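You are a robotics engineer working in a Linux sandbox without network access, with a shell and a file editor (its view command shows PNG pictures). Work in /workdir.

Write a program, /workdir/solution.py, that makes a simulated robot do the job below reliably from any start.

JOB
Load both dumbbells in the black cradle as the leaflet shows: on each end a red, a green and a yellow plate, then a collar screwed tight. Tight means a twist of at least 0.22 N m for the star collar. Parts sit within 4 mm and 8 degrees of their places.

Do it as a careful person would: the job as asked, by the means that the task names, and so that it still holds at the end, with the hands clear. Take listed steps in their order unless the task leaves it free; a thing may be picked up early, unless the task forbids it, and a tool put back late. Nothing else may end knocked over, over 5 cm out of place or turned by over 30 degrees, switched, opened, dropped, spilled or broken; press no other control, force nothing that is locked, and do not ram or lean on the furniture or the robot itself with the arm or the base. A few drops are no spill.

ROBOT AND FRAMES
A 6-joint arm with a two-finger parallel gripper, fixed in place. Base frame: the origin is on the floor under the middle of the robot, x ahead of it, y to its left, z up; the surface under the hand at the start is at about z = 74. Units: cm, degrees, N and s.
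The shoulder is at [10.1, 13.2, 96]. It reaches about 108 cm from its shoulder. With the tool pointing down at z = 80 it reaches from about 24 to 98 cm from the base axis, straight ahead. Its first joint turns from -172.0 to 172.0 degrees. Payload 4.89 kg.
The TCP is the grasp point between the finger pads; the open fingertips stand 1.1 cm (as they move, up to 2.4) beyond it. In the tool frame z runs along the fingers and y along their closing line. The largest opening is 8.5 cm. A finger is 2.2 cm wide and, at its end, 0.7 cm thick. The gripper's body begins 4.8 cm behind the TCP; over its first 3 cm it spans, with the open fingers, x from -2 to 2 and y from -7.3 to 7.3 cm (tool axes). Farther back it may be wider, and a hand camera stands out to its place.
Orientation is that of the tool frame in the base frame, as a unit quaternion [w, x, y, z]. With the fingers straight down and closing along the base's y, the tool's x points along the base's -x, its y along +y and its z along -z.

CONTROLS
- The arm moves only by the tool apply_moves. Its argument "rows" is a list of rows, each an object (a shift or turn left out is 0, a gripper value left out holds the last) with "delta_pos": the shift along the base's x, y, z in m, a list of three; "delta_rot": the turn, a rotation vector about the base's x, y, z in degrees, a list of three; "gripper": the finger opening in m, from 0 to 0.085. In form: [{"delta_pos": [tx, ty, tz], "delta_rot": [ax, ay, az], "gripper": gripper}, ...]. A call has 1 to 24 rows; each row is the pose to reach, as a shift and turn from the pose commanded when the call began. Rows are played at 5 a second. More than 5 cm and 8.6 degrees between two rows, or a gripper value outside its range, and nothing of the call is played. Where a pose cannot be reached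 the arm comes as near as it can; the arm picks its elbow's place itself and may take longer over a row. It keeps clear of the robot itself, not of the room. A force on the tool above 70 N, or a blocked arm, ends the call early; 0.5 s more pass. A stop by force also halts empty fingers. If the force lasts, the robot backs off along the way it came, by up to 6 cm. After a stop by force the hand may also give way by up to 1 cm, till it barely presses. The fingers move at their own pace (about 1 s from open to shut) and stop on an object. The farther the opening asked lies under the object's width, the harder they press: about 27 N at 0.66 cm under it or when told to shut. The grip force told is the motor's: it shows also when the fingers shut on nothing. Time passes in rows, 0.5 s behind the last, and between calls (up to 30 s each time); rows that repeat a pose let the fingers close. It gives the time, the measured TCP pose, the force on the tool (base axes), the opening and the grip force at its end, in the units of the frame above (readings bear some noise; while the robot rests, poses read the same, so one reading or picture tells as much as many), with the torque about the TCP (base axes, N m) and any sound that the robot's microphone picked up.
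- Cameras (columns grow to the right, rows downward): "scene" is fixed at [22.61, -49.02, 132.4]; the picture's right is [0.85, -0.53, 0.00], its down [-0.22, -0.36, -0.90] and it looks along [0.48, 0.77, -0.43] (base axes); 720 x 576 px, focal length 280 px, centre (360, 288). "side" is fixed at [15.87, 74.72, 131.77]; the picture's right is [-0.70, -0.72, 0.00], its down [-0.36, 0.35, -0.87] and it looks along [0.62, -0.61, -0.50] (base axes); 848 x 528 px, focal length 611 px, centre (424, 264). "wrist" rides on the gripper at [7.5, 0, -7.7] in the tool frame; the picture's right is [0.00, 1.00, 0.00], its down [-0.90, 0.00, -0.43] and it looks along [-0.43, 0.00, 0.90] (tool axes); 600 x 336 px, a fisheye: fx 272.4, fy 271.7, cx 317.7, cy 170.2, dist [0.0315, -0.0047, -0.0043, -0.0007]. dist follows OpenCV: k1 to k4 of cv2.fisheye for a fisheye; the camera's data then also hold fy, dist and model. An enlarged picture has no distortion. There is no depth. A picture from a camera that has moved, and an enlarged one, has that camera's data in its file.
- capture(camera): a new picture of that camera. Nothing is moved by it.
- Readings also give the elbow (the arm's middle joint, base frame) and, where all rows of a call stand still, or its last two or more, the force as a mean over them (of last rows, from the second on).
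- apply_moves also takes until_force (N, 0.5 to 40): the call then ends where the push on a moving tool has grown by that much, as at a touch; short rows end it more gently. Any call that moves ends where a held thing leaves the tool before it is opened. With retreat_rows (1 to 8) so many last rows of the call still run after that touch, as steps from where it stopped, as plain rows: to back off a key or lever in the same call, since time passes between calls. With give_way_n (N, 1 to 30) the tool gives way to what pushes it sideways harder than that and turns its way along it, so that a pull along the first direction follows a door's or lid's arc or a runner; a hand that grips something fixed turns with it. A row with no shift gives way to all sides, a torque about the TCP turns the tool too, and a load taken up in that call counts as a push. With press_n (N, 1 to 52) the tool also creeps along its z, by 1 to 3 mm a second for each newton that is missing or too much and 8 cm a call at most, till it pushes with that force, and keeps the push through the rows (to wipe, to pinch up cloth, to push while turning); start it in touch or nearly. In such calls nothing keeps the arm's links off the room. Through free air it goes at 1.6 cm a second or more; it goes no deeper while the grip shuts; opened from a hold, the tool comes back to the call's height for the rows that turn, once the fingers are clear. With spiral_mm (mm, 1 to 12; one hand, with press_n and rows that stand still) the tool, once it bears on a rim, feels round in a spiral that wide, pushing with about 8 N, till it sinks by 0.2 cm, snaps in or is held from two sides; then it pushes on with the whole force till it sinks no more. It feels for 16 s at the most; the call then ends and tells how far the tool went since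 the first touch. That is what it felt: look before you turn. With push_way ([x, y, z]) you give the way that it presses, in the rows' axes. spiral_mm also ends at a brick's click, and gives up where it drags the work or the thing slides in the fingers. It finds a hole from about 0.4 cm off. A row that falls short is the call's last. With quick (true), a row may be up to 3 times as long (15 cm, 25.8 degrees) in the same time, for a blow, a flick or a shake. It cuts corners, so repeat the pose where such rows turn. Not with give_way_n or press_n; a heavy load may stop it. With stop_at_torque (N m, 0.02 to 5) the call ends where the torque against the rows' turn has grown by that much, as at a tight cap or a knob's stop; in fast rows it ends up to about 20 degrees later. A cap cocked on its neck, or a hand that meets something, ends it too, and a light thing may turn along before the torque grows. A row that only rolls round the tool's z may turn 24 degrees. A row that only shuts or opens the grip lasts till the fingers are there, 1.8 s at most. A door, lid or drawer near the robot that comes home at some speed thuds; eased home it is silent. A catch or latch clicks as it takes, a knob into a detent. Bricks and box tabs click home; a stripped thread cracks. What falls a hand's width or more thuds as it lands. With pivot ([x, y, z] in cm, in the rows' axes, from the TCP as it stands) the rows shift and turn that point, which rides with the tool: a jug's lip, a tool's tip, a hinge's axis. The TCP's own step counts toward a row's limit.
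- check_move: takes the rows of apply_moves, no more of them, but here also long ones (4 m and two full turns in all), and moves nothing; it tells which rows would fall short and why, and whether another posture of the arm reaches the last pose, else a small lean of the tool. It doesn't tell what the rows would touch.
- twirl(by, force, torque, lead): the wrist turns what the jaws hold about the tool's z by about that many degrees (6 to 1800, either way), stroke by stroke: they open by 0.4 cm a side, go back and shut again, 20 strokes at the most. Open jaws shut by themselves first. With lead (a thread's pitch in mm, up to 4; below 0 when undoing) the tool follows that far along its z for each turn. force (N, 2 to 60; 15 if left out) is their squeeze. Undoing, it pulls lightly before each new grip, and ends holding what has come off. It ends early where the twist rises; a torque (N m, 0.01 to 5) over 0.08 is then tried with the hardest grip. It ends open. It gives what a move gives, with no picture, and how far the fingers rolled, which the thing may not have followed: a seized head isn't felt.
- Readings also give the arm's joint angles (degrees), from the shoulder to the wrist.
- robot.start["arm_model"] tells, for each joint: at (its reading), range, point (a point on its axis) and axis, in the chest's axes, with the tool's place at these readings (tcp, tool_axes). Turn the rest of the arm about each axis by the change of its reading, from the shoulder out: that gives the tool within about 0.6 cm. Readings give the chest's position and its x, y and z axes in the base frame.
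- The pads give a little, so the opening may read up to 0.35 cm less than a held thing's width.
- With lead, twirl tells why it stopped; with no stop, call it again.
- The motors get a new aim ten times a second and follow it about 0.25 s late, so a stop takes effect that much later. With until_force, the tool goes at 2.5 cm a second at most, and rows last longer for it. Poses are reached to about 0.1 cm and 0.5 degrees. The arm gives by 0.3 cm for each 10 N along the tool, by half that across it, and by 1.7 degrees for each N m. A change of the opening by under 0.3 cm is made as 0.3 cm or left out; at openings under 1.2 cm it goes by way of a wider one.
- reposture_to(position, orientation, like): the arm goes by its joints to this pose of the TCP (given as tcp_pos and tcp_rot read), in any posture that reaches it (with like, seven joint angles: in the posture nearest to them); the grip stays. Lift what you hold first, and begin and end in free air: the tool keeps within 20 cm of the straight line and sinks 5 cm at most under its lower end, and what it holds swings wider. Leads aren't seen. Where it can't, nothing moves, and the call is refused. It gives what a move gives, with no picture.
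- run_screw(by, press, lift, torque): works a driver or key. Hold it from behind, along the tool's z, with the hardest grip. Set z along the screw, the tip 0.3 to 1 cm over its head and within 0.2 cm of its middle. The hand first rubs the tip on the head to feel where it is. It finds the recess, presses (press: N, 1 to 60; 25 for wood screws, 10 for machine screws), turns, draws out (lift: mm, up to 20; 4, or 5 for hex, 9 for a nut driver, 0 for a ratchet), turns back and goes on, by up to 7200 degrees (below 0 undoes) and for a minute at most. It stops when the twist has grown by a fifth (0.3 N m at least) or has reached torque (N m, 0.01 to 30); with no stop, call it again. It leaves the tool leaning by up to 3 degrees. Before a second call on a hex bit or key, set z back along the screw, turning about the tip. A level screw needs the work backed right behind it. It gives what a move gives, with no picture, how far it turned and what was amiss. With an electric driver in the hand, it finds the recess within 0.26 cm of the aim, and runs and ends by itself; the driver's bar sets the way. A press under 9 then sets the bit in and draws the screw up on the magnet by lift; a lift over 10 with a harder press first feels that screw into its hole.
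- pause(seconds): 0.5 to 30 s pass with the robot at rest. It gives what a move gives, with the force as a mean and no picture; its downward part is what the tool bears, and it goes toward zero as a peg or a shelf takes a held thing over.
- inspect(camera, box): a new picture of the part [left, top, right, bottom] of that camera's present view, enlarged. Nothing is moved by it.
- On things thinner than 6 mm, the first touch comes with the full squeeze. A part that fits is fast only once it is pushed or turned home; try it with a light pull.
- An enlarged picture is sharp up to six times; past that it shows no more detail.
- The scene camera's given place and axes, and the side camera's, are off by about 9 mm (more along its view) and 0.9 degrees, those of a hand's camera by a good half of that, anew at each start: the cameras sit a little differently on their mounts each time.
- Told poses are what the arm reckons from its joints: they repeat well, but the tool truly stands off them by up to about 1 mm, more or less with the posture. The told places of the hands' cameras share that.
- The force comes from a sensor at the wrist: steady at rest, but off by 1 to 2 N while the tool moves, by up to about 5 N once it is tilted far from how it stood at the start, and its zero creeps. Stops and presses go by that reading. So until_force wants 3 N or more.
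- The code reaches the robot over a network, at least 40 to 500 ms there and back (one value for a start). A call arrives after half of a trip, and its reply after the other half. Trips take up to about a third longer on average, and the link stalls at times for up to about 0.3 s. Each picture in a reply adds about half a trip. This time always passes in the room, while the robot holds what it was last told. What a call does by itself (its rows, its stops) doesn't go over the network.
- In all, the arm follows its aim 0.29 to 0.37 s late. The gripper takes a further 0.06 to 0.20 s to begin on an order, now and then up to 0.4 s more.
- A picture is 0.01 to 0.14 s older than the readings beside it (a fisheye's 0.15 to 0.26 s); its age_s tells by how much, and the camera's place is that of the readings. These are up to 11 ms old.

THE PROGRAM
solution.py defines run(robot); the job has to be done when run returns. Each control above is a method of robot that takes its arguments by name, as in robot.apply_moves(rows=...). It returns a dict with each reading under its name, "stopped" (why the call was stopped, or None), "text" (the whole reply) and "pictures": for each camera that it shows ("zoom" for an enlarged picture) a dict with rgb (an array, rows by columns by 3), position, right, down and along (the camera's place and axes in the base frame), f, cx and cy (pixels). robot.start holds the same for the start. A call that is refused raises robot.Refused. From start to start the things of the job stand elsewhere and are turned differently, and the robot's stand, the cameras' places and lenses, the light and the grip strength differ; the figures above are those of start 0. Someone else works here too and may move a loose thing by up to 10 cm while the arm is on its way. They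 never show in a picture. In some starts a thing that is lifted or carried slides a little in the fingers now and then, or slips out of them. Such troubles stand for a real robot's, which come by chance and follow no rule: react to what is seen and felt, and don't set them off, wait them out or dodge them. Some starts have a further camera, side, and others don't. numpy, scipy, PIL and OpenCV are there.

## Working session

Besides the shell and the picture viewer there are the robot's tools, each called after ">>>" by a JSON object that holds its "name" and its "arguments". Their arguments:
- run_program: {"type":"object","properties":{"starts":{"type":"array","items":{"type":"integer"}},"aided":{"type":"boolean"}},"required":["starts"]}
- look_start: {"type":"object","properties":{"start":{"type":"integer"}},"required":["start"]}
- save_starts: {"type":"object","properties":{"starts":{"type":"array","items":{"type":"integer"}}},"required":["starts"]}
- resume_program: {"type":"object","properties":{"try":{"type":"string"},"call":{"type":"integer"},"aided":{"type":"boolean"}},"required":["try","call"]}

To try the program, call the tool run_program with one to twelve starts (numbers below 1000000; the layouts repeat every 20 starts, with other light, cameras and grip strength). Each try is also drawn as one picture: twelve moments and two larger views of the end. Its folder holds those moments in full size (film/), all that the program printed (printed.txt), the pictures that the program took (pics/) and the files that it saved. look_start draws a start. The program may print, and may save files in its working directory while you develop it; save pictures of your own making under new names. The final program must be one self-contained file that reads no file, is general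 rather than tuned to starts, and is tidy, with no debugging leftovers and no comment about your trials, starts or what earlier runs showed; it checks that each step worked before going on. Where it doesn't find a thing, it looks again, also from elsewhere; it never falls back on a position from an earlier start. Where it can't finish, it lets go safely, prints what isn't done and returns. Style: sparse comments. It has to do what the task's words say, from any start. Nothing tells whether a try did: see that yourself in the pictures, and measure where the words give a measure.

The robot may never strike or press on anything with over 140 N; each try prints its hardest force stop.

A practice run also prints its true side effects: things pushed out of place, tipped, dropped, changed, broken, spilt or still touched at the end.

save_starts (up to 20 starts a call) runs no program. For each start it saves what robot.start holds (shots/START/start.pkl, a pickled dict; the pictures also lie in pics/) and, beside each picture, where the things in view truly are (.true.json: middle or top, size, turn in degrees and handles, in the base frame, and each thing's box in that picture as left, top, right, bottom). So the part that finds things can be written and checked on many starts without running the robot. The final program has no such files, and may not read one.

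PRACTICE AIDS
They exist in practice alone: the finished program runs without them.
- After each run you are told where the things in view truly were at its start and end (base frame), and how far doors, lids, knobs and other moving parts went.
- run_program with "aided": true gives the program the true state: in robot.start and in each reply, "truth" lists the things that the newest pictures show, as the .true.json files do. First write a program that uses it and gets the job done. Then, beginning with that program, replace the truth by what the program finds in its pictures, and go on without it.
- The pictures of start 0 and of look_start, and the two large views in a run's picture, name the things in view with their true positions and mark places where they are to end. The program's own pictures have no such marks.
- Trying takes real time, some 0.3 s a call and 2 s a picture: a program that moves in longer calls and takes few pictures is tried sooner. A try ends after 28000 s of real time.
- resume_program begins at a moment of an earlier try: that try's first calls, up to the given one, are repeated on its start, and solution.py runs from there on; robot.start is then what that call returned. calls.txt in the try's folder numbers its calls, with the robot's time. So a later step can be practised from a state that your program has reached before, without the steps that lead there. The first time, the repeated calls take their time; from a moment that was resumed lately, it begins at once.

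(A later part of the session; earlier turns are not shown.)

```bash
cd /workdir && ls && wc -l src/*.py && cat src/h_job.py
```

```text
__pycache__
build.sh
dev
pics
runs
shots
solution.py
src
src_bak025
src_bak028
src_bak1
start0
summ.py
   94 src/a_base.py
   98 src/b_view.py
  175 src/c_fit.py
  254 src/d_find.py
  270 src/e_arm.py
  165 src/f_room.py
  243 src/g_bench.py
  707 src/h_job.py
   11 src/z_run.py
 2017 total
# ---------------------------------------------------------------- screwing

def collar_hand(side, turn):
    """Tool axes for a collar on a bar's end: leaning outward, and turned about the bar toward the robot."""
    return rot(Y, -turn) @ hand(-90 * side, COLLAR_LEAN - 90)


def arc(a, b):
    return np.linspace(a, b, int(abs(b - a) / 7.6) + 2)[1:]


class Spanner:
    """Works a collar with strokes of the hand about the bar; out is its distance from the bar's middle."""

    def __init__(self, arm, room, end):
        self.arm, self.side, self.out, self.free = arm, end[1], BAR_HALF, None
        self.axis, self.hold, runs = vec(end[0], 0, AXIS_Z), collar_hold(COLLAR_LEAN), [[]]
        for turn in np.arange(-30, 81, 2.5):
            path, R = [self.pose(turn, out)[0] for out in (COLLAR_SEAT - 0.3, CLEAR)], collar_hand(self.side, turn)
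            if room.clearance(path, R, 7.0, 0.6) > 0.2 and room.gap(wrist_balls(arm, arm.joints(path[0], R))) > 1.2:
                runs[-1].append(turn)
            else:
                runs.append([])
        turns = max(runs, key=len)
        if len(turns) < 10:
            raise Trouble('the end of a bar is out of reach')
        low = max(turns[0], min(-10, turns[-1] - 75))
        high = min(turns[-1], low + 75)
        self.first, self.last = (low, high)[::self.side]
        self.above = self.pose(np.clip(25, low, high), CLEAR + 1.1)[:2]

    def pose(self, turn, out, opening=None, sink=0.0):
        R = collar_hand(self.side, turn)
        return self.axis + (0, self.side * out, -sink) - R @ self.hold, R, opening

    def play(self, poses):
        if not self.arm.play(poses + poses[-1:] * 2):
            raise Trouble(self.arm.fault)

    def twist(self):
        """Torque on the tool against tightening."""
        arm = self.arm
        return self.side * (arm.torque + np.cross((arm.at - self.axis) / 100, arm.force))[1]

    def stroke(self, begin, push):
        poses = [self.pose(t, self.out - PITCH * abs(t - begin) / 360 - push, 0) for t in arc(begin, self.last)]
        self.out -= PITCH * abs(self.last - begin) / 360
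        return poses

    def weigh(self, out):
        """Goes to the end of a stroke, touching nothing, and keeps what the force sensor reads there."""
        self.arm.go(*self.pose(self.last, out)[:2], step=1, rest=2)
        self.free = self.arm.force

    def stays_on(self):
        """Whether the held collar resists a light pull at the end of a stroke."""
        for pull in np.arange(0.3, 1.0, 0.15):
            self.play([self.pose(self.last, self.out + pull)])
            note('pull', pull, self.side * (self.free - self.arm.force)[1])  #dbg
            if self.side * (self.free - self.arm.force)[1] > 4.5:
                self.play([self.pose(self.last, self.out + 0.1)])
                return True
        return False

    def start(self):
        """Turns a collar that stands on the bar's tip onto the thread; tells whether the thread has caught."""
        centre = self.arm.p + self.arm.R @ self.hold
        self.axis, self.out = centre * (1, 0, 1), self.side * centre[1]
        self.play(self.stroke(self.first, 0.05))
        note('started', self.out, self.axis, self.first, self.last, self.free, truth=(self.arm, 'collar'))  #dbg
        if self.stays_on():
            self.out += 0.1
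            return True
        self.play([self.pose(t, self.out + 1.2) for t in (self.last, *arc(self.last, self.first))])
        return False

    def tighten(self, seat):
        """Runs the collar home from the end of a stroke, and turns on till the twist stays above the mark."""
        arm, stiff = self.arm, 0
        arm.grip(7.0)
        self.hold = collar_hold(COLLAR_LEAN)
        begin, full = self.last - self.side * 30, self.last - self.side * min(abs(self.last - self.first), 60)
        while self.out > seat and stiff < 2:
            deeper = min(self.out - seat, 0.25)
            back = [self.pose(t, self.out - deeper, 7.0) for t in (*arc(self.last, begin), begin)]
            self.play(back + [self.pose(begin, self.out - deeper, 0)] * 2 + self.stroke(begin, deeper + 0.12))
            self.check_hold()
            twist, begin = self.twist(), full
            arm.grip(7.0)
            stiff = stiff + 1 if twist - self.twist() > TIGHT else 0
            note('stroke', self.out, twist - self.twist(), truth=(arm, 'collar'))  #dbg
        twists = []
        for _ in range(10):
            twists += self.wrench(full, max(self.out, seat))
            steady = np.mean(twists[-4:]) > 1.4 * TIGHT or len(twists) > 15 and np.mean(twists[-16:]) > 1.1 * TIGHT
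            if steady and twists[-1] > TIGHT:
                return
        raise Trouble('the collar does not come tight')

    def wrench(self, begin, out):
        """One slow stroke that bears down a little; gives its twists, less what the open hand reads there."""
        turns, idle, twists = arc(begin, self.last), [], []
        for turn in turns[::-1]:
            self.play([self.pose(turn, out, 7.0)])
            idle.insert(0, self.twist())
        self.play([self.pose(begin, out, 7.0)] * 2 + [self.pose(begin, out, 0)])
        for turn, zero in zip(turns, idle):
            self.play([self.pose(turn, out - 0.1, 0, 0.35)])
            twists.append(self.twist() - zero)
        note('wrench', out, np.array(twists), self.arm.opening, truth=(self.arm, 'collar'))  #dbg
        self.check_hold()
        self.arm.grip(7.0)
        return twists

    def check_hold(self):
        if self.arm.opening < COLLAR_WIDTHS[0] - 0.8:
            raise Trouble('the collar is not on the bar')


# ---------------------------------------------------------------- the job

SEARCH = [(0, 0)] + [(0.3, angle) for angle in range(0, 360, 90)] + [(0.6, angle) for angle in range(30, 360, 60)]


class Job:
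    def __init__(self, robot):
        self.arm = Arm(robot)
        self.bench = Bench(self.arm)
        self.taken, self.trouble, self.missed, self.roomy = None, None, [], []
        self.seated, self.unsettled, self.tight, self.checked = set(), set(), set(), set()

    # ------------------------------------------------------------ handling

    def take(self, p, R, widths):
        """Goes round a part, shuts the fingers on it and remembers the place."""
        arm = self.arm
        arm.go(R=R)
        arm.press(p, 9, 0.5)
        if np.linalg.norm(arm.p - p) > 0.3:
            raise Trouble('something is in the way of the fingers')
        self.close(widths)
        note('take', arm.opening, arm.force)  #dbg

    def close(self, widths):
        arm = self.arm
        opening = arm.opening
        arm.grip(0)
        self.taken = arm.p, arm.R, widths, opening
        self.check_hold()

    def check_hold(self):
        low, high = self.taken[2]
        if not low < self.arm.opening < high:
            raise Trouble('the part is not in the fingers')

    def release(self, opening):
        self.taken = None
        self.arm.grip(opening)

    def set_down(self, p, R, opening, height=SAFE_Z):
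        arm = self.arm
        arm.travel(arm.overhead(p + 12 * Z, R, 0), R, height=height, rest=0)
        arm.go(p + 3.5 * Z, step=3)
        arm.press(p - 0.3 * Z, 5, 0.3)
        note('set down', p, arm.at - p)  #dbg
        self.check_hold()
        self.release(opening)

    def let_go(self):
        """Sets a part that is still held back where it was taken, else straight down, and rises clear."""
        arm = self.arm
        arm.sync()
        if arm.fault == SHORT and arm.p[2] > 18:
            arm.unwind()
        with suppress(Trouble):
            if self.taken:
                self.check_hold()
                p, R, _, opening = self.taken
                self.set_down(p, R, opening, 28)
        with suppress(Trouble):
            if self.taken:
                self.check_hold()
                arm.press(arm.p * (1, 1, 0), 5, 0.4)
        self.release(min(arm.opening + 0.8, 8.5))
        arm.move(arm.p - 3 * arm.R[:, 2], step=2)
        with suppress(Trouble):
            arm.rise()

    def feel_in(self, way, depth, enough, holds=lambda: True):
        """Presses a bore and a pin together: it follows the sideways push of their chamfers, or tries round about."""
        arm, start, R = self.arm, self.arm.p, self.arm.R
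        for radius, angle in SEARCH:
            spot = start + radius * rot(way, angle) @ unit(np.cross(way, X))
            for _ in range(5):
                arm.go(spot, R, rest=2)
                free = arm.force
                arm.press(spot + depth * way, 5.5, 0.12)
                aside = np.cross(way, np.cross(arm.force - free, way))
                note('feel_in', spot - start, (arm.at - start) @ way, enough, arm.force - free)  #dbg
                if (arm.at - start) @ way > enough and holds():
                    return
                arm.go(spot + 0.2 * way, R)
                if np.linalg.norm(aside) < 0.7:
                    break
                spot = spot + 0.1 * unit(aside)
        arm.go(start - way)
        raise Trouble('the bore was not found by feel')

    def touch(self, end, limit, force, shove=0.0):
        """Pushes along a bar's end with a fingertip on either side of it; gives how far out they met something."""
        arm, (x, side) = self.arm, end
        for tilt in range(12, 45, 8):
            R = rot(Y, -tilt) @ hand(-90 * side, -30)
            origin = vec(x, 0, AXIS_Z) + rot(Y, -tilt) @ (0.4 * Z) - R @ (-1.1, 0, 2.3)
            start = origin + side * (15.2 if end in self.bench.collared else 14.3) * Y
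            if arm.joints(vec(*start[:2], 21), R) is not None:
                break
        arm.travel(start, R, 3.2, 21)
        arm.press(origin + side * limit * Y, force, 0.3)
        met = side * (arm.at - origin)[1]
        note('touched', end, limit, met, arm.force)  #dbg
        arm.shove(-side * Y, shove, 35)
        arm.go(vec(arm.p[0], start[1], arm.p[2]), step=2)
        return met

    def plan_drag(self, centre, axes, radius, thick):
        """A fingertip's place in a lying part's bore, and the shift that draws the part toward the open."""
        room, rim = self.bench.room(centre), rim_balls(radius, centre + 0.2 * Z, axes)
        shifts = [rot(Z, angle) @ X * length for angle in range(0, 360, 15) for length in (4, 7, 10)]
        shifts = [(room.gap(rim_balls(radius, centre + shift + 4 * Z, axes)), shift) for shift in shifts
                  if centre[0] + shift[0] > self.bench.edge[0] + radius]
        shifts = [item for item in shifts if room.gap(swept(rim, [0.3 * item[1], item[1]])) > 0]
        options = [(R, hold, *rest) for R, hold, *rest in bore_options(thick)
                   if room.hand_gap([centre - R @ hold], R, 0) > 0.15]
        for _, shift in distinct(shifts, 1.5):
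            grasp, _ = best_grasp(room, centre, options, 1, shift)
            if grasp:
                return grasp, shift
        raise Trouble('a part lies where the hand has no room')

    def drag_out(self, centre, axes, radius, thick):
        """Draws a part that lies where it can't be gripped toward the open."""
        arm, (grasp, shift) = self.arm, self.plan_drag(centre, axes, radius, thick)
        note('drag', centre, shift, split_yaw(grasp.R))  #dbg
        arm.travel(grasp.near, grasp.R, 0)
        arm.go(grasp.p + 1.5 * Z)
        arm.press(grasp.p, 8, 0.2)
        arm.press(arm.p + shift, 25, 0.5)
        arm.go(arm.p + 1.5 * Z)
        arm.go(grasp.near + shift)
        self.bench.survey()

    # ------------------------------------------------------------ bars

    def lay_bar(self, x):
        arm, bench = self.arm, self.bench
        if not bench.lying_bars:
            raise Trouble('a bar was not found')
        p, yaw = bench.refind_bar()
        grasp, _ = best_grasp(bench.room(p), p, bar_options(yaw))
        if grasp is None:
            raise Trouble('there is no room to take a bar')
        note('grasp', grasp.p, split_yaw(grasp.R), grasp.opening, _)  #dbg
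        arm.travel(grasp.near, grasp.R, grasp.opening, rest=0)
        arm.go(grasp.p + 4 * Z, step=2, rest=2)
        now, _, found = fit_lying(arm.view(), bench.wood, bar_shine(), p, yaw, (6, 4, 3, 2))
        note('bar again', now, _, found, truth=(arm, 'bar'))  #dbg
        if found < 0.3 or np.linalg.norm(now - p) > 0.8:
            raise Trouble('a bar has been moved')
        self.take(grasp.p, grasp.R, BAR_WIDTHS)
        bench.lying_bars.pop(0)
        R = hand(90 * np.sign(split_yaw(grasp.R)[0]))
        arm.go(arm.p + 14 * Z, step=2)
        arm.cross(vec(x, 0, AXIS_Z + 5) - R @ grasp.hold, R, step=3)
        self.lower_bar(x, grasp.hold)

    def lower_bar(self, x, hold):
        """Lowers a held bar into the cradle; if a flange comes down on a post, it feels for the deepest place."""
        arm, heights = self.arm, {}
        seat = vec(x, 0, AXIS_Z) - arm.R @ hold

        def lower(along):
            arm.go(vec(*arm.p[:2], seat[2] + 3), rest=0)
            arm.go(seat + (0, along, 3), rest=2)
            arm.press(seat + (0, along, -0.8), 5, 0.2)
            note('lowered', along, arm.at - seat, arm.force, arm.torque, truth=(arm, 'bar'))  #dbg
            self.check_hold()
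            return arm.at[2] - seat[2]

        for along in (0, 0.5, -0.5, 1, -1, 1.5, -1.5):
            heights[along] = lower(along)
            if heights[along] < 0.55:
                break
        else:
            lower(min(heights, key=heights.get))
        self.release(5.5)
        arm.go(arm.p + 7 * Z)
        self.bench.check_bar(x, 0.3)
        if x not in self.bench.cradled:
            raise Trouble('a bar does not lie in the cradle')
        self.seated.add(x)

    def shift_bar(self, x):
        """Lifts a bar that may ride on the cradle with a flange, and lays it in again."""
        arm, R, hold = self.arm, hand(90), vec(0, 0, 0.7)
        p = vec(x, self.bench.cradled.pop(x), AXIS_Z + 0.3) - R @ hold
        self.seated.discard(x)
        arm.travel(p + 5 * Z, R, 5.5)
        self.take(p, R, BAR_WIDTHS)
        self.lower_bar(x, hold)

    # ------------------------------------------------------------ plates

    def plan_tilt(self, plate, end, centre=None, hold=None):
        """The least tilt of the hand that serves the bar, and the rack too if a centre in it is given."""
        room, (x, side), best = self.bench.room(centre), end, (-np.inf, None)
        path = [vec(x, side * 15.2, 13 + plate.radius), vec(x, side * 15.2, AXIS_Z)]
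        if centre is not None:
            path = [centre, vec(*centre[:2], 13 + plate.radius), *path]
        for tilt in range(12, 43, 5):
            R = hand(0, -tilt)
            offset = R @ (plate_hold(plate, tilt) if hold is None else hold)
< truncated lines 347-420 >
...dge + slope * y + OVERHANG_MARGIN, y, plate.thick / 2)
            if room.gap(rim_balls(plate.radius, spot, FLAT)) > 0.6 and self.plan_pinch(plate, spot, FLAT, collars):
                there, _ = best_grasp(room, spot, options, 0.8)
                if there:
                    return spot, there
        return None, None

    def clear_edge(self, plate, centre, hold):
        """Moves a collar away from the stretch of the table's edge that a plate needs."""
        bench, (spot, _) = self.bench, self.edge_spot(plate, centre, hold, collars=False)
        if spot is None or not bench.lying_collars:
            raise Trouble('there is no room on the edge of the table')
        bench.kept_free = [spot]
        self.bring_out_collar(int(np.argmin([np.linalg.norm(p - spot) for p in bench.lying_collars])))

    def lay_on_edge(self, k):
        """Carries a lying plate by its wall to the table's edge, where its faces can be gripped."""
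        arm, bench = self.arm, self.bench
        plate, centre, axes = bench.strays[k]
        grasp, _ = best_grasp(bench.room(centre), centre, wall_options(plate, axes), 0.8)
        if grasp is None:
            return self.drag_out(centre, axes, plate.radius, plate.thick)
        spot, there = self.edge_spot(plate, centre, grasp.hold)
        if there is None:
            return self.clear_edge(plate, centre, grasp.hold)
        note('wall', grasp.p, split_yaw(grasp.R), grasp.hold, spot, split_yaw(there.R))  #dbg
        shift, way = self.approach_plate(plate, centre, axes, grasp, 4), unit(grasp.p - grasp.near)
        arm.go(grasp.p + shift - (plate.thick + 0.3) * way, step=2)
        self.feel_in(way, plate.thick + 0.3, plate.thick)
        self.close((plate.radius - 1.4, plate.radius - 0.3))
        note('wall grip', arm.opening, arm.force)  #dbg
        bench.strays.pop(k)
        arm.go(arm.p - 5 * way, step=1)
        self.set_down(there.p, there.R, grasp.opening)
        arm.go(arm.p + 4 * Z, step=1)
        bench.examine(plate, spot)

    def plate_in_hand(self, plate, hold):
        """Where the held plate's centre is; only a clear slide or swing in the pads counts."""
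        arm, view, expected = self.arm, self.arm.view(PLATE_ZOOM), self.arm.at + self.arm.axes @ hold
        best, off = 0.4, np.zeros(3)
        for swing in (0, 25, -25, 50, -50):
            guess = arm.at + arm.axes @ (0.9 * Z + rot(Y, swing) @ (hold - 0.9 * Z))
            centre, _, found = fit_plate([view], plate, guess, arm.axes, [1, 0.2, 1, 1, 1], (30, 20, 12, 8, 5, 3, 2))
            note('plate in hand', centre - expected, found, truth=(arm, 'plate'))  #dbg
            if found > best:
                best, off = found, centre - expected
            if found > 0.75:
                break
        self.check_hold()
        return expected + off * (abs(off) > (0.5, 0.3, 0.25))

    def load_plate(self, plate, end):
        arm, bench, (x, side) = self.arm, self.bench, end
        strays = [k for k, stray in enumerate(bench.strays) if stray[0] == plate]
        if strays:
            grasp = self.plan_pinch(*bench.strays[strays[0]])
            if grasp is None:
                return self.lay_on_edge(strays[0])
            hold = self.fetch_stray(strays[0], end, grasp)
        else:
            hold = self.fetch_racked(plate, end)
        start = BAR_HALF + 0.8 + plate.thick / 2
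        goal, R = vec(x, side * start, AXIS_Z), arm.R
        ready = goal + side * 0.6 * Y - R @ hold
        above = ready + (plate.radius + 2.5) * Z
        if strays or arm.p[1] * side < 0:
            arm.travel(above, R, height=above[2] + 5, rest=0)
        else:
            arm.go(above, step=3, rest=0)
        arm.go(ready, step=3, rest=2)
        arm.go(arm.p + goal - self.plate_in_hand(plate, hold))
        y = arm.p[1]
        self.feel_in(-side * Y, 1.9, 1.45)
        self.taken = None
        self.unsettled.add(side)
        depth = start - plate.release + (0.6 if plate is RED else 0)
        push = arm.press(vec(arm.p[0], y - side * depth, arm.p[2]), 11, 0.3)
        bench.loaded[end][plate] = start - side * (y - arm.at[1])
        note('home', push, bench.loaded[end][plate], arm.force, truth=(arm, 'plate'))  #dbg
        if push > 3:
            arm.move(arm.p + side * push / 70 * Y)
        self.release(plate.thick + 0.7)
        arm.go(arm.p + (plate.radius - plate.tips + 2.5) * Z, step=2)

    def settle(self, plate, side):
        """Looks at the newest plates of one side, and pushes home those that stand off."""
        self.bench.check_stacks(side)
        loose = [x for x in (-BAR_X, BAR_X) if self.bench.loaded[x, side].get(plate, 0) > plate.seat + 0.5]
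        for x in loose:
            self.touch((x, side), plate.seat + plate.thick / 2 - 0.8, 11)
        if any(plate not in self.bench.loaded[x, side] for x in (BAR_X, -BAR_X)):
            raise Trouble(f'a {plate.colour} plate is not on its bar')
        if not loose:
            self.unsettled.discard(side)

    # ------------------------------------------------------------ collars

    def fetch_collar(self, k, yaw, grasp):
        arm, bench = self.arm, self.bench
        p = bench.lying_collars[k]
        note('grasp', grasp.p, split_yaw(grasp.R), grasp.near - grasp.p, grasp.opening)  #dbg
        arm.travel(grasp.near, grasp.R, grasp.opening, rest=0)
        arm.go(grasp.p + 3.5 * unit(grasp.near - grasp.p), step=2, rest=2)
        now, turn, found = fit_collar(arm.view(), p, rot(Z, yaw), (0.3, 0.3, 6))
        note('collar again', p, now, turn, found, truth=(arm, 'collar'))  #dbg
        if found < 0.3 or np.linalg.norm(now - p) > 0.8 or abs(turn) > 10:
            raise Trouble('a collar has been moved')
        self.take(grasp.p + (now - p) / 2, grasp.R, COLLAR_WIDTHS)
        bench.lying_collars.pop(k)
        arm.go(grasp.near, step=2)

    def fit_to_mount(self, p):
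        """Whether a collar at p can be taken for mounting once the plates are on, however it is turned."""
        room = self.bench.room(p, finished=True)
        return all(collar_grasp(room, p, mounting_options(yaw), 1)[1] > 0.6 for yaw in (0, 20, 40))

    def cramped(self, p):
        if all(np.linalg.norm(p - place) > 1.5 for place in self.roomy):
            if not self.fit_to_mount(p):
                return True
            self.roomy.append(p)
        return False

    def open_spot(self, room, R, hold):
        """The pose that lays a collar, which a hand with the axes R holds flat, on an open spot."""
        heading = split_yaw(R)[0]
        options = [(rot(Z, yaw - heading) @ R, hold, 7.0, Z, abs(yaw - heading) / 600) for yaw in range(-150, 151, 30)]
        for spot in filter(self.fit_to_mount, self.bench.free_spots()[:12]):
            there, _ = collar_grasp(room, spot, options)
            if there:
                return there
        raise Trouble('there is no open spot for a collar')

    def lay_collar(self, there):
        self.set_down(there.p, there.R, there.opening)
        self.bench.lying_collars.append(there.p + there.R @ there.hold)
        self.roomy.append(self.bench.lying_collars[-1])
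        self.arm.go(there.near)

    def bring_out_collar(self, k):
        """Moves a collar to an open spot."""
        p, yaw = self.bench.refind_collar(k)
        room = self.bench.room(p)
        grasp, _ = collar_grasp(room, p, moving_options(yaw))
        if grasp is None:
            return self.drag_out(p, FLAT, COLLAR_TIPS / 2, COLLAR_H)
        there = self.open_spot(room, grasp.R, grasp.hold)
        self.fetch_collar(k, yaw, grasp)
        self.lay_collar(there)

    def collar_in_hand(self, hold):
        """The held collar's centre in the tool frame, or None if it has tipped; only a clear slide counts."""
        arm, view, up = self.arm, self.arm.view(COLLAR_ZOOM), Z @ hand(0, COLLAR_LEAN)
        slide = np.cross(up, Y)
        expected, axes = arm.at + arm.axes @ hold, arm.axes @ np.array([Y, slide, up]).T
        fits = {tip: fit_collar(view, expected, axes @ rot(X, tip), (0.1, 0.5, 6)) for tip in range(-36, 43, 6)}
        tip = max(fits, key=lambda tip: fits[tip][2])
        centre, _, found = fits[0]
        off = (centre - expected) @ arm.axes @ slide
        note('collar in hand', off, found, tip, fits[tip][2], truth=(arm, 'collar'))  #dbg
        self.check_hold()
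        return hold + off * slide * (found > 0.4 and abs(off) > 0.25) if -6 <= tip <= 12 else None

    def mount_collar(self, end):
        arm, bench, side = self.arm, self.bench, end[1]
        spanner = Spanner(arm, bench.room(finished=True), end)
        if not bench.lying_collars:
            raise Trouble('a collar was not found')
        shift = self.stack_top(end) - (COLLAR_SEAT - COLLAR_H / 2)
        k = int(np.argmax([side * p[1] for p in bench.lying_collars]))
        p, yaw = bench.refind_collar(k)
        grasp, _ = collar_grasp(bench.room(p), p, mounting_options(yaw, -90 * side))
        if grasp is None:
            return self.bring_out_collar(k)
        self.fetch_collar(k, yaw, grasp)
        ready = BAR_HALF + min(shift, 0.3) + 0.6 + COLLAR_H / 2
        arm.travel(*spanner.above)
        spanner.weigh(CLEAR)
        arm.go(*spanner.pose(spanner.first, ready)[:2], rest=2)
        hold = self.collar_in_hand(grasp.hold)
        if hold is None:
            arm.go(*spanner.above)
            return self.lay_collar(self.open_spot(bench.room(), grasp.R, grasp.hold))
        spanner.hold = hold
        arm.go(*spanner.pose(spanner.first, ready)[:2])
        self.feel_in(-side * Y, 2.0, 0.8, spanner.start)
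        self.taken = None
        bench.collared.append(end)
        self.screw_home(end, spanner, COLLAR_SEAT + shift)

    def resume_collar(self, end):
        """Goes on with a collar that is on its bar already; one that has missed the thread is taken off."""
        arm, bench = self.arm, self.bench
        spanner = Spanner(arm, bench.room(finished=True), end)
        seat = self.stack_top(end) + COLLAR_H / 2
        spanner.out = seat + self.collar_gap(end, seat)
        arm.travel(*spanner.above, 7.0)
        arm.go(*spanner.pose(spanner.last, CLEAR)[:2])
        spanner.weigh(spanner.out)
        arm.grip(0)
        spanner.check_hold()
        if spanner.stays_on():
            return self.screw_home(end, spanner, seat)
        there = self.open_spot(bench.room(), hand(-90 * end[1], COLLAR_LEAN), spanner.hold)
        arm.go(*spanner.pose(spanner.last, CLEAR)[:2], step=0.5)
        self.taken = there.p, there.R, COLLAR_WIDTHS, there.opening
        bench.collared.remove(end)
        arm.go(*spanner.above)
        self.lay_collar(there)

    def screw_home(self, end, spanner, seat):
        spanner.tighten(seat)
        self.arm.go(self.arm.p + end[1] * 2.5 * Y, step=1)
        self.arm.go(*spanner.above, step=2)
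        if self.collar_gap(end, self.stack_top(end) + COLLAR_H / 2) > 0.4:
            raise Trouble('a collar stands off its plates')
        self.tight.add(end)

    def stack_top(self, end):
        """How far out the outer face of an end's last plate is seen."""
        self.bench.check_stacks(end[1])
        if YELLOW not in self.bench.loaded[end]:
            raise Trouble('a plate is not on its bar')
        return self.bench.loaded[end][YELLOW] + YELLOW.thick / 2

    def collar_gap(self, end, seat):
        """How far a collar stands off its seat, by a light touch."""
        gap = self.touch(end, seat - 0.3, 4) - COLLAR_H / 2 - seat
        note('collar gap', gap)  #dbg
        if gap < -0.8:
            self.bench.collared.remove(end)
            raise Trouble('a collar is not on its bar')
        return gap

    def check_dumbbell(self, x):
        """Looks whether all plates of a dumbbell are on it and drawn together, and pushes it to the middle."""
        for last in (False, False, True):
            left, right = (self.stack_top((x, side)) for side in (1, -1))
            note('length', x, left + right, (left - right) / 2)  #dbg
            if left + right > 2 * COLLAR_SEAT - COLLAR_H + 0.6:
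                self.tight -= {(x, 1), (x, -1)}
                raise Trouble('the plates of a dumbbell are not drawn together')
            if last or abs(left - right) < 0.3:
                break
            self.touch((x, 1 if left > right else -1), COLLAR_SEAT, 4, abs(left - right) / 2)
        self.checked.add(x)

    # ------------------------------------------------------------ all of it

    def next_step(self):
        """The first thing that the leaflet asks for and that is not done yet, as (step, arguments...)."""
        bench = self.bench
        for x in (BAR_X, -BAR_X):
            if x not in bench.cradled:
                return self.lay_bar, x
            if x not in self.seated or abs(bench.cradled[x]) > 1:
                return self.shift_bar, x
        for plate, side in product(PLATES, (1, -1)):
            ends = [(BAR_X, side), (-BAR_X, side)]
            for end in ends:
                if plate not in bench.loaded[end]:
                    return self.load_plate, plate, end
            if side in self.unsettled and all(list(bench.loaded[end])[-1] == plate for end in ends):
                return self.settle, plate, side
        for end in ENDS:
            if end not in self.tight:
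                return self.resume_collar if end in bench.collared else self.mount_collar, end
        for x in (BAR_X, -BAR_X):
            if x not in self.checked:
                return self.check_dumbbell, x
        return None

    def attempt(self, step, *arguments):
        """Runs a step; after any trouble in it, frees the hand and takes stock anew."""
        try:
            note('STEP', step.__name__, arguments)  #dbg
            step(*arguments)
        except Trouble as trouble:
            note('TROUBLE', trouble)  #dbg
            self.trouble = str(trouble)
            print(f'Setback in {step.__name__}: {trouble}.')
            self.let_go()
            with suppress(Trouble):
                self.bench.survey()

    def work(self, pictures):
        bench = self.bench
        try:
            bench.locate(pictures)
        except Trouble:
            bench.locate(bench.look_round() + pictures)
        for turn in range(16):
            cramped = [k for k, p in enumerate(bench.lying_collars) if self.cramped(p)]
            if not cramped:
                break
            self.attempt(self.bring_out_collar, cramped[turn % len(cramped)])
        tries = Counter()
        while step := self.next_step():
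            tries[step] += 1
            if tries[step] > 14:
                raise Trouble(self.trouble or 'a step makes no headway')
            self.attempt(*step)
        self.arm.travel(HOME, DOWN, 8.5)

    def undone(self):
        bench = self.bench
        plates = sum(len(PLATES) - len(stack) for stack in bench.loaded.values())
        return (f'{2 - len(bench.cradled)} bar(s) to lay in, {plates} plate(s) to load, '
                f'{len(ENDS) - len(self.tight)} collar(s) to tighten')
```

```bash
cd /workdir && cat src/e_arm.py src/a_base.py
```

```text
# ---------------------------------------------------------------- arm

SHORT = 'the arm fell short'


def fingertip(opening):
    """How far the fingertips stand beyond the TCP."""
    return 2.4 - 5.7 * (1 - np.sqrt(1 - ((opening / 2 - 0.62) / 5.7) ** 2))


def hand(yaw, lean=0.0, roll=0.0):
    """Tool axes: fingers down, leaning so that the camera rises (lean) or sideways (roll)."""
    return rot(Z, yaw) @ rot(Y, lean) @ rot(X, roll) @ DOWN


def split_yaw(R):
    _, _, z, w = Rotation.from_matrix(R @ DOWN).as_quat()
    yaw = wrap(np.degrees(2 * np.arctan2(z, w)), 360)
    return yaw, Rotation.from_matrix(rot(Z, -yaw) @ R @ DOWN).as_rotvec()


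def off_seam(R):
    """R, turned a little if its yaw is so near half a turn that the wrist might unwind the wrong way."""
    yaw = split_yaw(R)[0]
    return rot(Z, np.clip(yaw, -176, 176) - yaw) @ R


def blend(a, b, t):
    """Orientation between a and b that never winds the wrist through its back."""
    (yaw_a, swing_a), (yaw_b, swing_b) = split_yaw(a), split_yaw(b)
    swing = Rotation.from_rotvec(swing_a + t * (swing_b - swing_a)).as_matrix()
    return rot(Z, yaw_a + t * (yaw_b - yaw_a)) @ swing @ DOWN


class Kinematics:
    def __init__(self, start):
        model = start['arm_model']
        self.used = [i for i, axis in enumerate(model['axis']) if np.any(axis)]
        chest = np.array(start['chest axes'], float).T
        origin = np.array(start['chest position'], float)
        self.zero = np.array(model['at'])[self.used]
        self.low, self.high = np.array(model['range'])[self.used].T + [[3], [-3]]
        self.points = np.array(model['point'])[self.used] @ chest.T + origin
        self.axes = np.array([unit(chest @ model['axis'][i]) for i in self.used])
        self.tcp, self.tool = chest @ model['tcp'] + origin, chest @ np.array(model['tool_axes']).T

    def forward(self, q):
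        turns = Rotation.from_rotvec(self.axes * (q - self.zero)[:, None], degrees=True).as_matrix()
        R, t, points, axes = np.eye(3), np.zeros(3), [], []
        for turn, point, axis in zip(turns, self.points, self.axes):
            points.append(R @ point + t)
            axes.append(R @ axis)
            R, t = R @ turn, t + R @ (point - turn @ point)
        return R @ self.tcp + t, R @ self.tool, np.array(points), np.array(axes)

    def inverse(self, p, R, q):
        last = np.inf
        for count in range(40):
            tcp, tool, points, axes = self.forward(q)
            error = np.r_[p - tcp, 30 * np.radians(turn_between(tool, R))]
            size = np.linalg.norm(error)
            if size < 0.05:
                return q
            if count > 8 and size > 0.97 * last:
                break
            J, last = np.r_[np.cross(axes, tcp - points).T, 30 * axes.T], size
            step = np.degrees(np.linalg.solve(J.T @ J + 0.5 * np.eye(len(q)), J.T @ error))
            q = np.clip(q + step * min(1, 25 / abs(step).max()), self.low, self.high)
        return None

    def posture(self, p, R, q=None):
        """Joint angles for a pose in the base frame, or None where it is out of easy reach; q is a guess."""
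        if q is None:
            q, swing = self.zero.copy(), np.degrees(np.arctan2(p[1], p[0]) - np.arctan2(self.tcp[1], self.tcp[0]))
            q[0] += swing
            q[-1] += swing - split_yaw(R)[0] + split_yaw(self.tool)[0]
        q = self.inverse(p, R, q)
        return q if q is not None and q[0] > MAST_HEADING and q[2] < 148 and 15 < q[4] < 165 else None


class Arm:
    """Moves the tool in the bench frame. p and R are the pose aimed at, at and axes the measured one."""

    def __init__(self, robot):
        self.robot, self.frame, self.eye, self.fault = robot, Frame(), np.zeros(6), None
        self.kinematics = Kinematics(robot.start)
        self.read(robot.start)
        self.sync()

    def read(self, reply):
        self.reply = reply
        w, x, y, z = reply['tcp_rot']
        self.at = self.frame.local(reply['tcp_pos'])
        self.axes = self.frame.R.T @ Rotation.from_quat([x, y, z, w]).as_matrix()
        self.force = np.array(reply.get('mean force', reply['wrist_force'])) @ self.frame.R
        self.torque = np.array(reply['ft_torque']) @ self.frame.R
        self.opening = reply['gripper_width']

    def sync(self):
        self.p, self.R = self.at.copy(), self.axes.copy()

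    def use_frame(self, frame):
        self.frame = frame
        self.read(self.reply)
        self.sync()

    def joints(self, p, R, guess=None):
        return self.kinematics.posture(self.frame.world(p), self.frame.R @ R, guess)

    def row(self, p, R, opening=None):
        row = {'delta_pos': (self.frame.R @ (p - self.p) / 100).tolist(),
               'delta_rot': (self.frame.R @ turn_between(self.R, R)).tolist()}
        return row if opening is None else {**row, 'gripper': opening / 100}

    def play(self, poses, **options):
        """Plays (p, R, opening) poses; tells whether all of them ran, and keeps why not in fault."""
        for first in range(0, len(poses), 24):
            chunk = poses[first:first + 24]
            try:
                self.read(self.robot.apply_moves(rows=[self.row(*pose) for pose in chunk], **options))
                short = any(key.startswith('out of reach') for key in self.reply)
                self.fault = self.reply['stopped'] or (SHORT if short else None)
            except self.robot.Refused as refusal:
                self.fault = f'a move was refused: {refusal}'
            if self.fault:
                self.sync()
                return False
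            self.p, self.R = chunk[-1][:2]
        return True

    def line(self, start, end, opening=None, step=4.0):
        """Rows from one (p, R) to another, easing in and out."""
        (p0, R0), (p1, R1) = start, end
        turn = sum(np.linalg.norm(turn_between(blend(R0, R1, t), blend(R0, R1, t + 0.25)))
                   for t in (0, 0.25, 0.5, 0.75))
        length = max(np.linalg.norm(p1 - p0) / step, turn / 7.5)
        count = int(np.ceil(length + (1.5 if length > 1.5 else 1e-6)))
        speed = np.minimum(np.minimum(np.arange(count) + 1, count - np.arange(count)) / 2, 1)
        return [(p0 + t * (p1 - p0), blend(R0, R1, t), opening) for t in np.cumsum(speed) / speed.sum()]

    def move(self, p=None, R=None, opening=None, step=4.0, rest=0, **options):
        end = self.p if p is None else np.array(p, float), self.R if R is None else R
        poses = self.line((self.p, self.R), end, opening, step)
        return self.play(poses + poses[-1:] * rest, **options)

    def go(self, p=None, R=None, opening=None, step=4.0, rest=1):
        """A move through free air."""
        if not self.move(p, R, opening, step, rest):
            raise Trouble(self.fault)
        self.sync()

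    def inward(self, p):
        return unit((self.frame.local(self.kinematics.points[0]) - p) * (1, 1, 0))

    def overhead(self, p, R, height=SAFE_Z):
        """The point above p, drawn in toward the robot as far as reach demands."""
        for pull in range(0, 13, 2):
            point = vec(*p[:2], max(height, p[2])) + pull * self.inward(p)
            if self.joints(point, R) is not None:
                return point
        return vec(*p[:2], max(height, p[2]))

    def can_follow(self, stops):
        """Whether the arm can go from one (p, R) to the next without stretching out more than at the ends."""
        q, elbows = None, []
        for a, b in zip(stops, stops[1:]):
            for p, R, _ in self.line(a, b)[::2]:
                q = self.joints(p, R, q)
                if q is None:
                    return False
                elbows.append(q[2])
        return min(elbows) >= min(25, elbows[0] - 3, elbows[-1] - 3)

    def route(self, start, end):
        """Stops between two (p, R): by way of points nearer to the robot, or of an upright hand, where need be."""
        (p0, R0), (p1, R1) = start, end
        for upright in (False, True):
            for pull in (0, 7, 14, 21):
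                a, b = p0 + pull * self.inward(p0), p1 + pull * self.inward(p1)
                middle = [(a, hand(split_yaw(R0)[0])), (b, hand(split_yaw(R1)[0]))] * upright
                stops = [(a, R0)] * (pull > 0) + middle + [(b, R1)] * (pull > 0) + [end]
                if self.can_follow([start, *stops]):
                    return stops
        return [end]

    def can_go(self, path, R):
        """Whether the robot's own check passes the way from here to a point overhead, and on along a path."""
        stops = [(self.overhead(self.p, self.R), self.R)]
        stops += self.route(stops[0], (path[0], R))
        poses = [pose for a, b in zip(stops, stops[1:]) for pose in self.line(a, b)]
        rows = [self.row(*pose) for pose in poses[::len(poses) // 18 + 1] + [(p, R) for p in path]]
        for before, row in zip(rows, rows[1:]):
            turn = np.array(row['delta_rot'])
            if np.linalg.norm(turn - before['delta_rot']) > 180:
                row['delta_rot'] = (turn - 360 * unit(turn)).tolist()
        try:
            return 'would fall short' not in self.robot.check_move(rows=rows)
        except self.robot.Refused:
            return False

    def cross(self, p, R, opening=None, step=4.0, rest=0):
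        stops = self.route((self.p, self.R), (p, R))
        for stop in stops:
            self.go(*stop, opening, step, rest if stop is stops[-1] else 0)

    def rise(self, height=SAFE_Z):
        if self.p[2] < height - 1:
            self.go(self.overhead(self.p, self.R, height), rest=0)

    def travel(self, p, R, opening=None, height=SAFE_Z, rest=1):
        """Up, across and down to a pose."""
        self.rise(height)
        if p[2] < height - 1:
            self.cross(self.overhead(p, R, height), R, opening)
            self.go(p, R, opening, rest=rest)
        else:
            self.cross(p, R, opening, rest=rest)

    def unwind(self):
        """Goes by the joints, well above everything, to the usual posture."""
        with suppress(Trouble):
            self.rise(32)
        p, R, like = self.frame.world(HOME), self.frame.R @ DOWN, np.zeros(len(self.reply['joint angles']))
        q = self.kinematics.posture(p, R)
        like[self.kinematics.used] = self.kinematics.zero if q is None else q
        quaternion = np.roll(Rotation.from_matrix(R).as_quat(), 1)
        with suppress(self.robot.Refused):
            self.read(self.robot.reposture_to(position=p.tolist(), orientation=quaternion.tolist(), like=like.tolist()))
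        self.sync()

    def grip(self, opening):
        self.play([(self.p, self.R, opening)] * 4)

    def press(self, p, limit, step):
        """Moves toward p till something pushes back with about the limit; gives that push."""
        start, R, way, free = self.p, self.R, unit(p - self.p), self.force.copy()
        push, touched = 0.0, False
        for _ in range(20):
            left = (p - self.p) @ way
            if push > 0.7 * limit or left < 0.02:
                break
            if touched or push > 0.3 * limit:
                touched = False
                if not self.move(self.p + way * min(left, (limit - push) / STIFFNESS + 0.02), rest=2):
                    raise Trouble(self.fault)
            elif not self.move(p, step=step, rest=2, until_force=limit):
                if 'as was asked' not in self.fault:
                    raise Trouble(self.fault)
                self.p, self.R, touched = start + way * ((self.at - start) @ way), R, True
            push = float((free - self.force) @ way)
        return push

    def shove(self, way, distance, limit):
        """Pushes what the tool touches on by a distance, unless that takes more force than the limit."""
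        start, free = self.at, self.force
        for _ in range(10):
            left = distance - (self.at - start) @ way
            note('shove', left, self.force - free)  #dbg
            if left < 0.04 or (free - self.force) @ way > limit or not self.move(self.p + way * min(left, 0.2), rest=2):
                return

    def view(self, box=None):
        """A new wrist picture, whole or enlarged."""
        if box is None:
            picture = self.robot.capture(camera='wrist')['pictures']['wrist']
        else:
            picture = self.robot.inspect(camera='wrist', box=box)['pictures']['zoom']
        return View(picture, self.frame, self.eye, placed(finger_parts(self.opening), self.at, self.axes))


"""Loads two dumbbells in their cradle: bars, red, green and yellow plates, then the collars.

Lengths are in cm, angles in degrees. All work is done in the bench frame: its origin is on the
table top under the middle of the cradle, x points away from the robot and y runs along the bars.
"""
from collections import Counter
from contextlib import suppress
from dataclasses import dataclass
from itertools import product

import cv2
import numpy as np
from scipy import ndimage, stats
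from scipy.spatial import ConvexHull
from scipy.spatial.transform import Rotation

X, Y, Z = np.eye(3)
DOWN, FLAT = np.diag([-1.0, 1.0, -1.0]), np.array([X, Z, -Y]).T
TABLE_GUESS = 74.0
CAMERA_AT = np.array([7.5, 0.0, -7.7])
CAMERA_TILT, MAST_HEADING = 25.5, -103.0
WIDE_ZOOM, PLATE_ZOOM, COLLAR_ZOOM = [190, 0, 446, 230], [198, 76, 438, 336], [208, 116, 428, 336]
HOME = np.array([-18.0, 0.0, 32.0])
SAFE_Z, COLLAR_LEAN, STIFFNESS = 23.0, 55.0, 55.0

BAR_X, AXIS_Z = 7.0, 10.5
BAR_HALF, FLANGE_D, BAR_LYING_Z = 13.1, 6.8, 2.1
BAR_WIDTHS, COLLAR_WIDTHS = (2.3, 3.1), (4.8, 6.1)
RACK_X, RACK_Y, RACK_FLOOR = 7.5, (19.5, 41.5), 0.6
WORK_Y, OVERHANG_MARGIN = 43.0, 1.1
COLLAR_H, COLLAR_TIPS, COLLAR_SEAT, CLEAR = 1.8, 5.75, 11.5, 15.0
PITCH, TIGHT = 0.6, 0.22


@dataclass(frozen=True)
class Plate:
    """seat and release are distances from a bar's middle; tips is how near the fingertips come to the centre."""
    colour: str
    radius: float
    thick: float
    seat: float
    release: float
    tips: float

    @property
    def widths(self):
        return self.thick - 0.4, self.thick + 0.3


RED = Plate('red', 5.75, 1.4, 7.5, 7.5, 2.8)
GREEN = Plate('green', 4.95, 1.3, 8.85, 11.0, 2.4)
YELLOW = Plate('yellow', 3.95, 1.1, 10.05, 11.9, 1.8)
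PLATES = (RED, GREEN, YELLOW)
ENDS = [(x, side) for side in (1, -1) for x in (BAR_X, -BAR_X)]


class Trouble(Exception):
    """A step did not work out."""


def vec(*values):
    return np.array(values, float)


def unit(v):
    return v / (np.linalg.norm(v) + 1e-12)


def rot(axis, degrees):
    return Rotation.from_rotvec(unit(np.asarray(axis, float)) * degrees, degrees=True).as_matrix()


def turn_between(a, b):
    return Rotation.from_matrix(b @ a.T).as_rotvec(degrees=True)


def wrap(angle, period):
    return (angle + period / 2) % period - period / 2


class Frame:
    def __init__(self, origin=(0, 0, TABLE_GUESS), yaw=0.0):
        self.origin, self.yaw, self.R = np.array(origin, float), yaw, rot(Z, yaw)

    def local(self, p):
        return (np.asarray(p, float) - self.origin) @ self.R

    def world(self, p):
        return np.asarray(p, float) @ self.R.T + self.origin

    def moved(self, shift, yaw=0.0):
        return Frame(self.world(shift), self.yaw + yaw)
```

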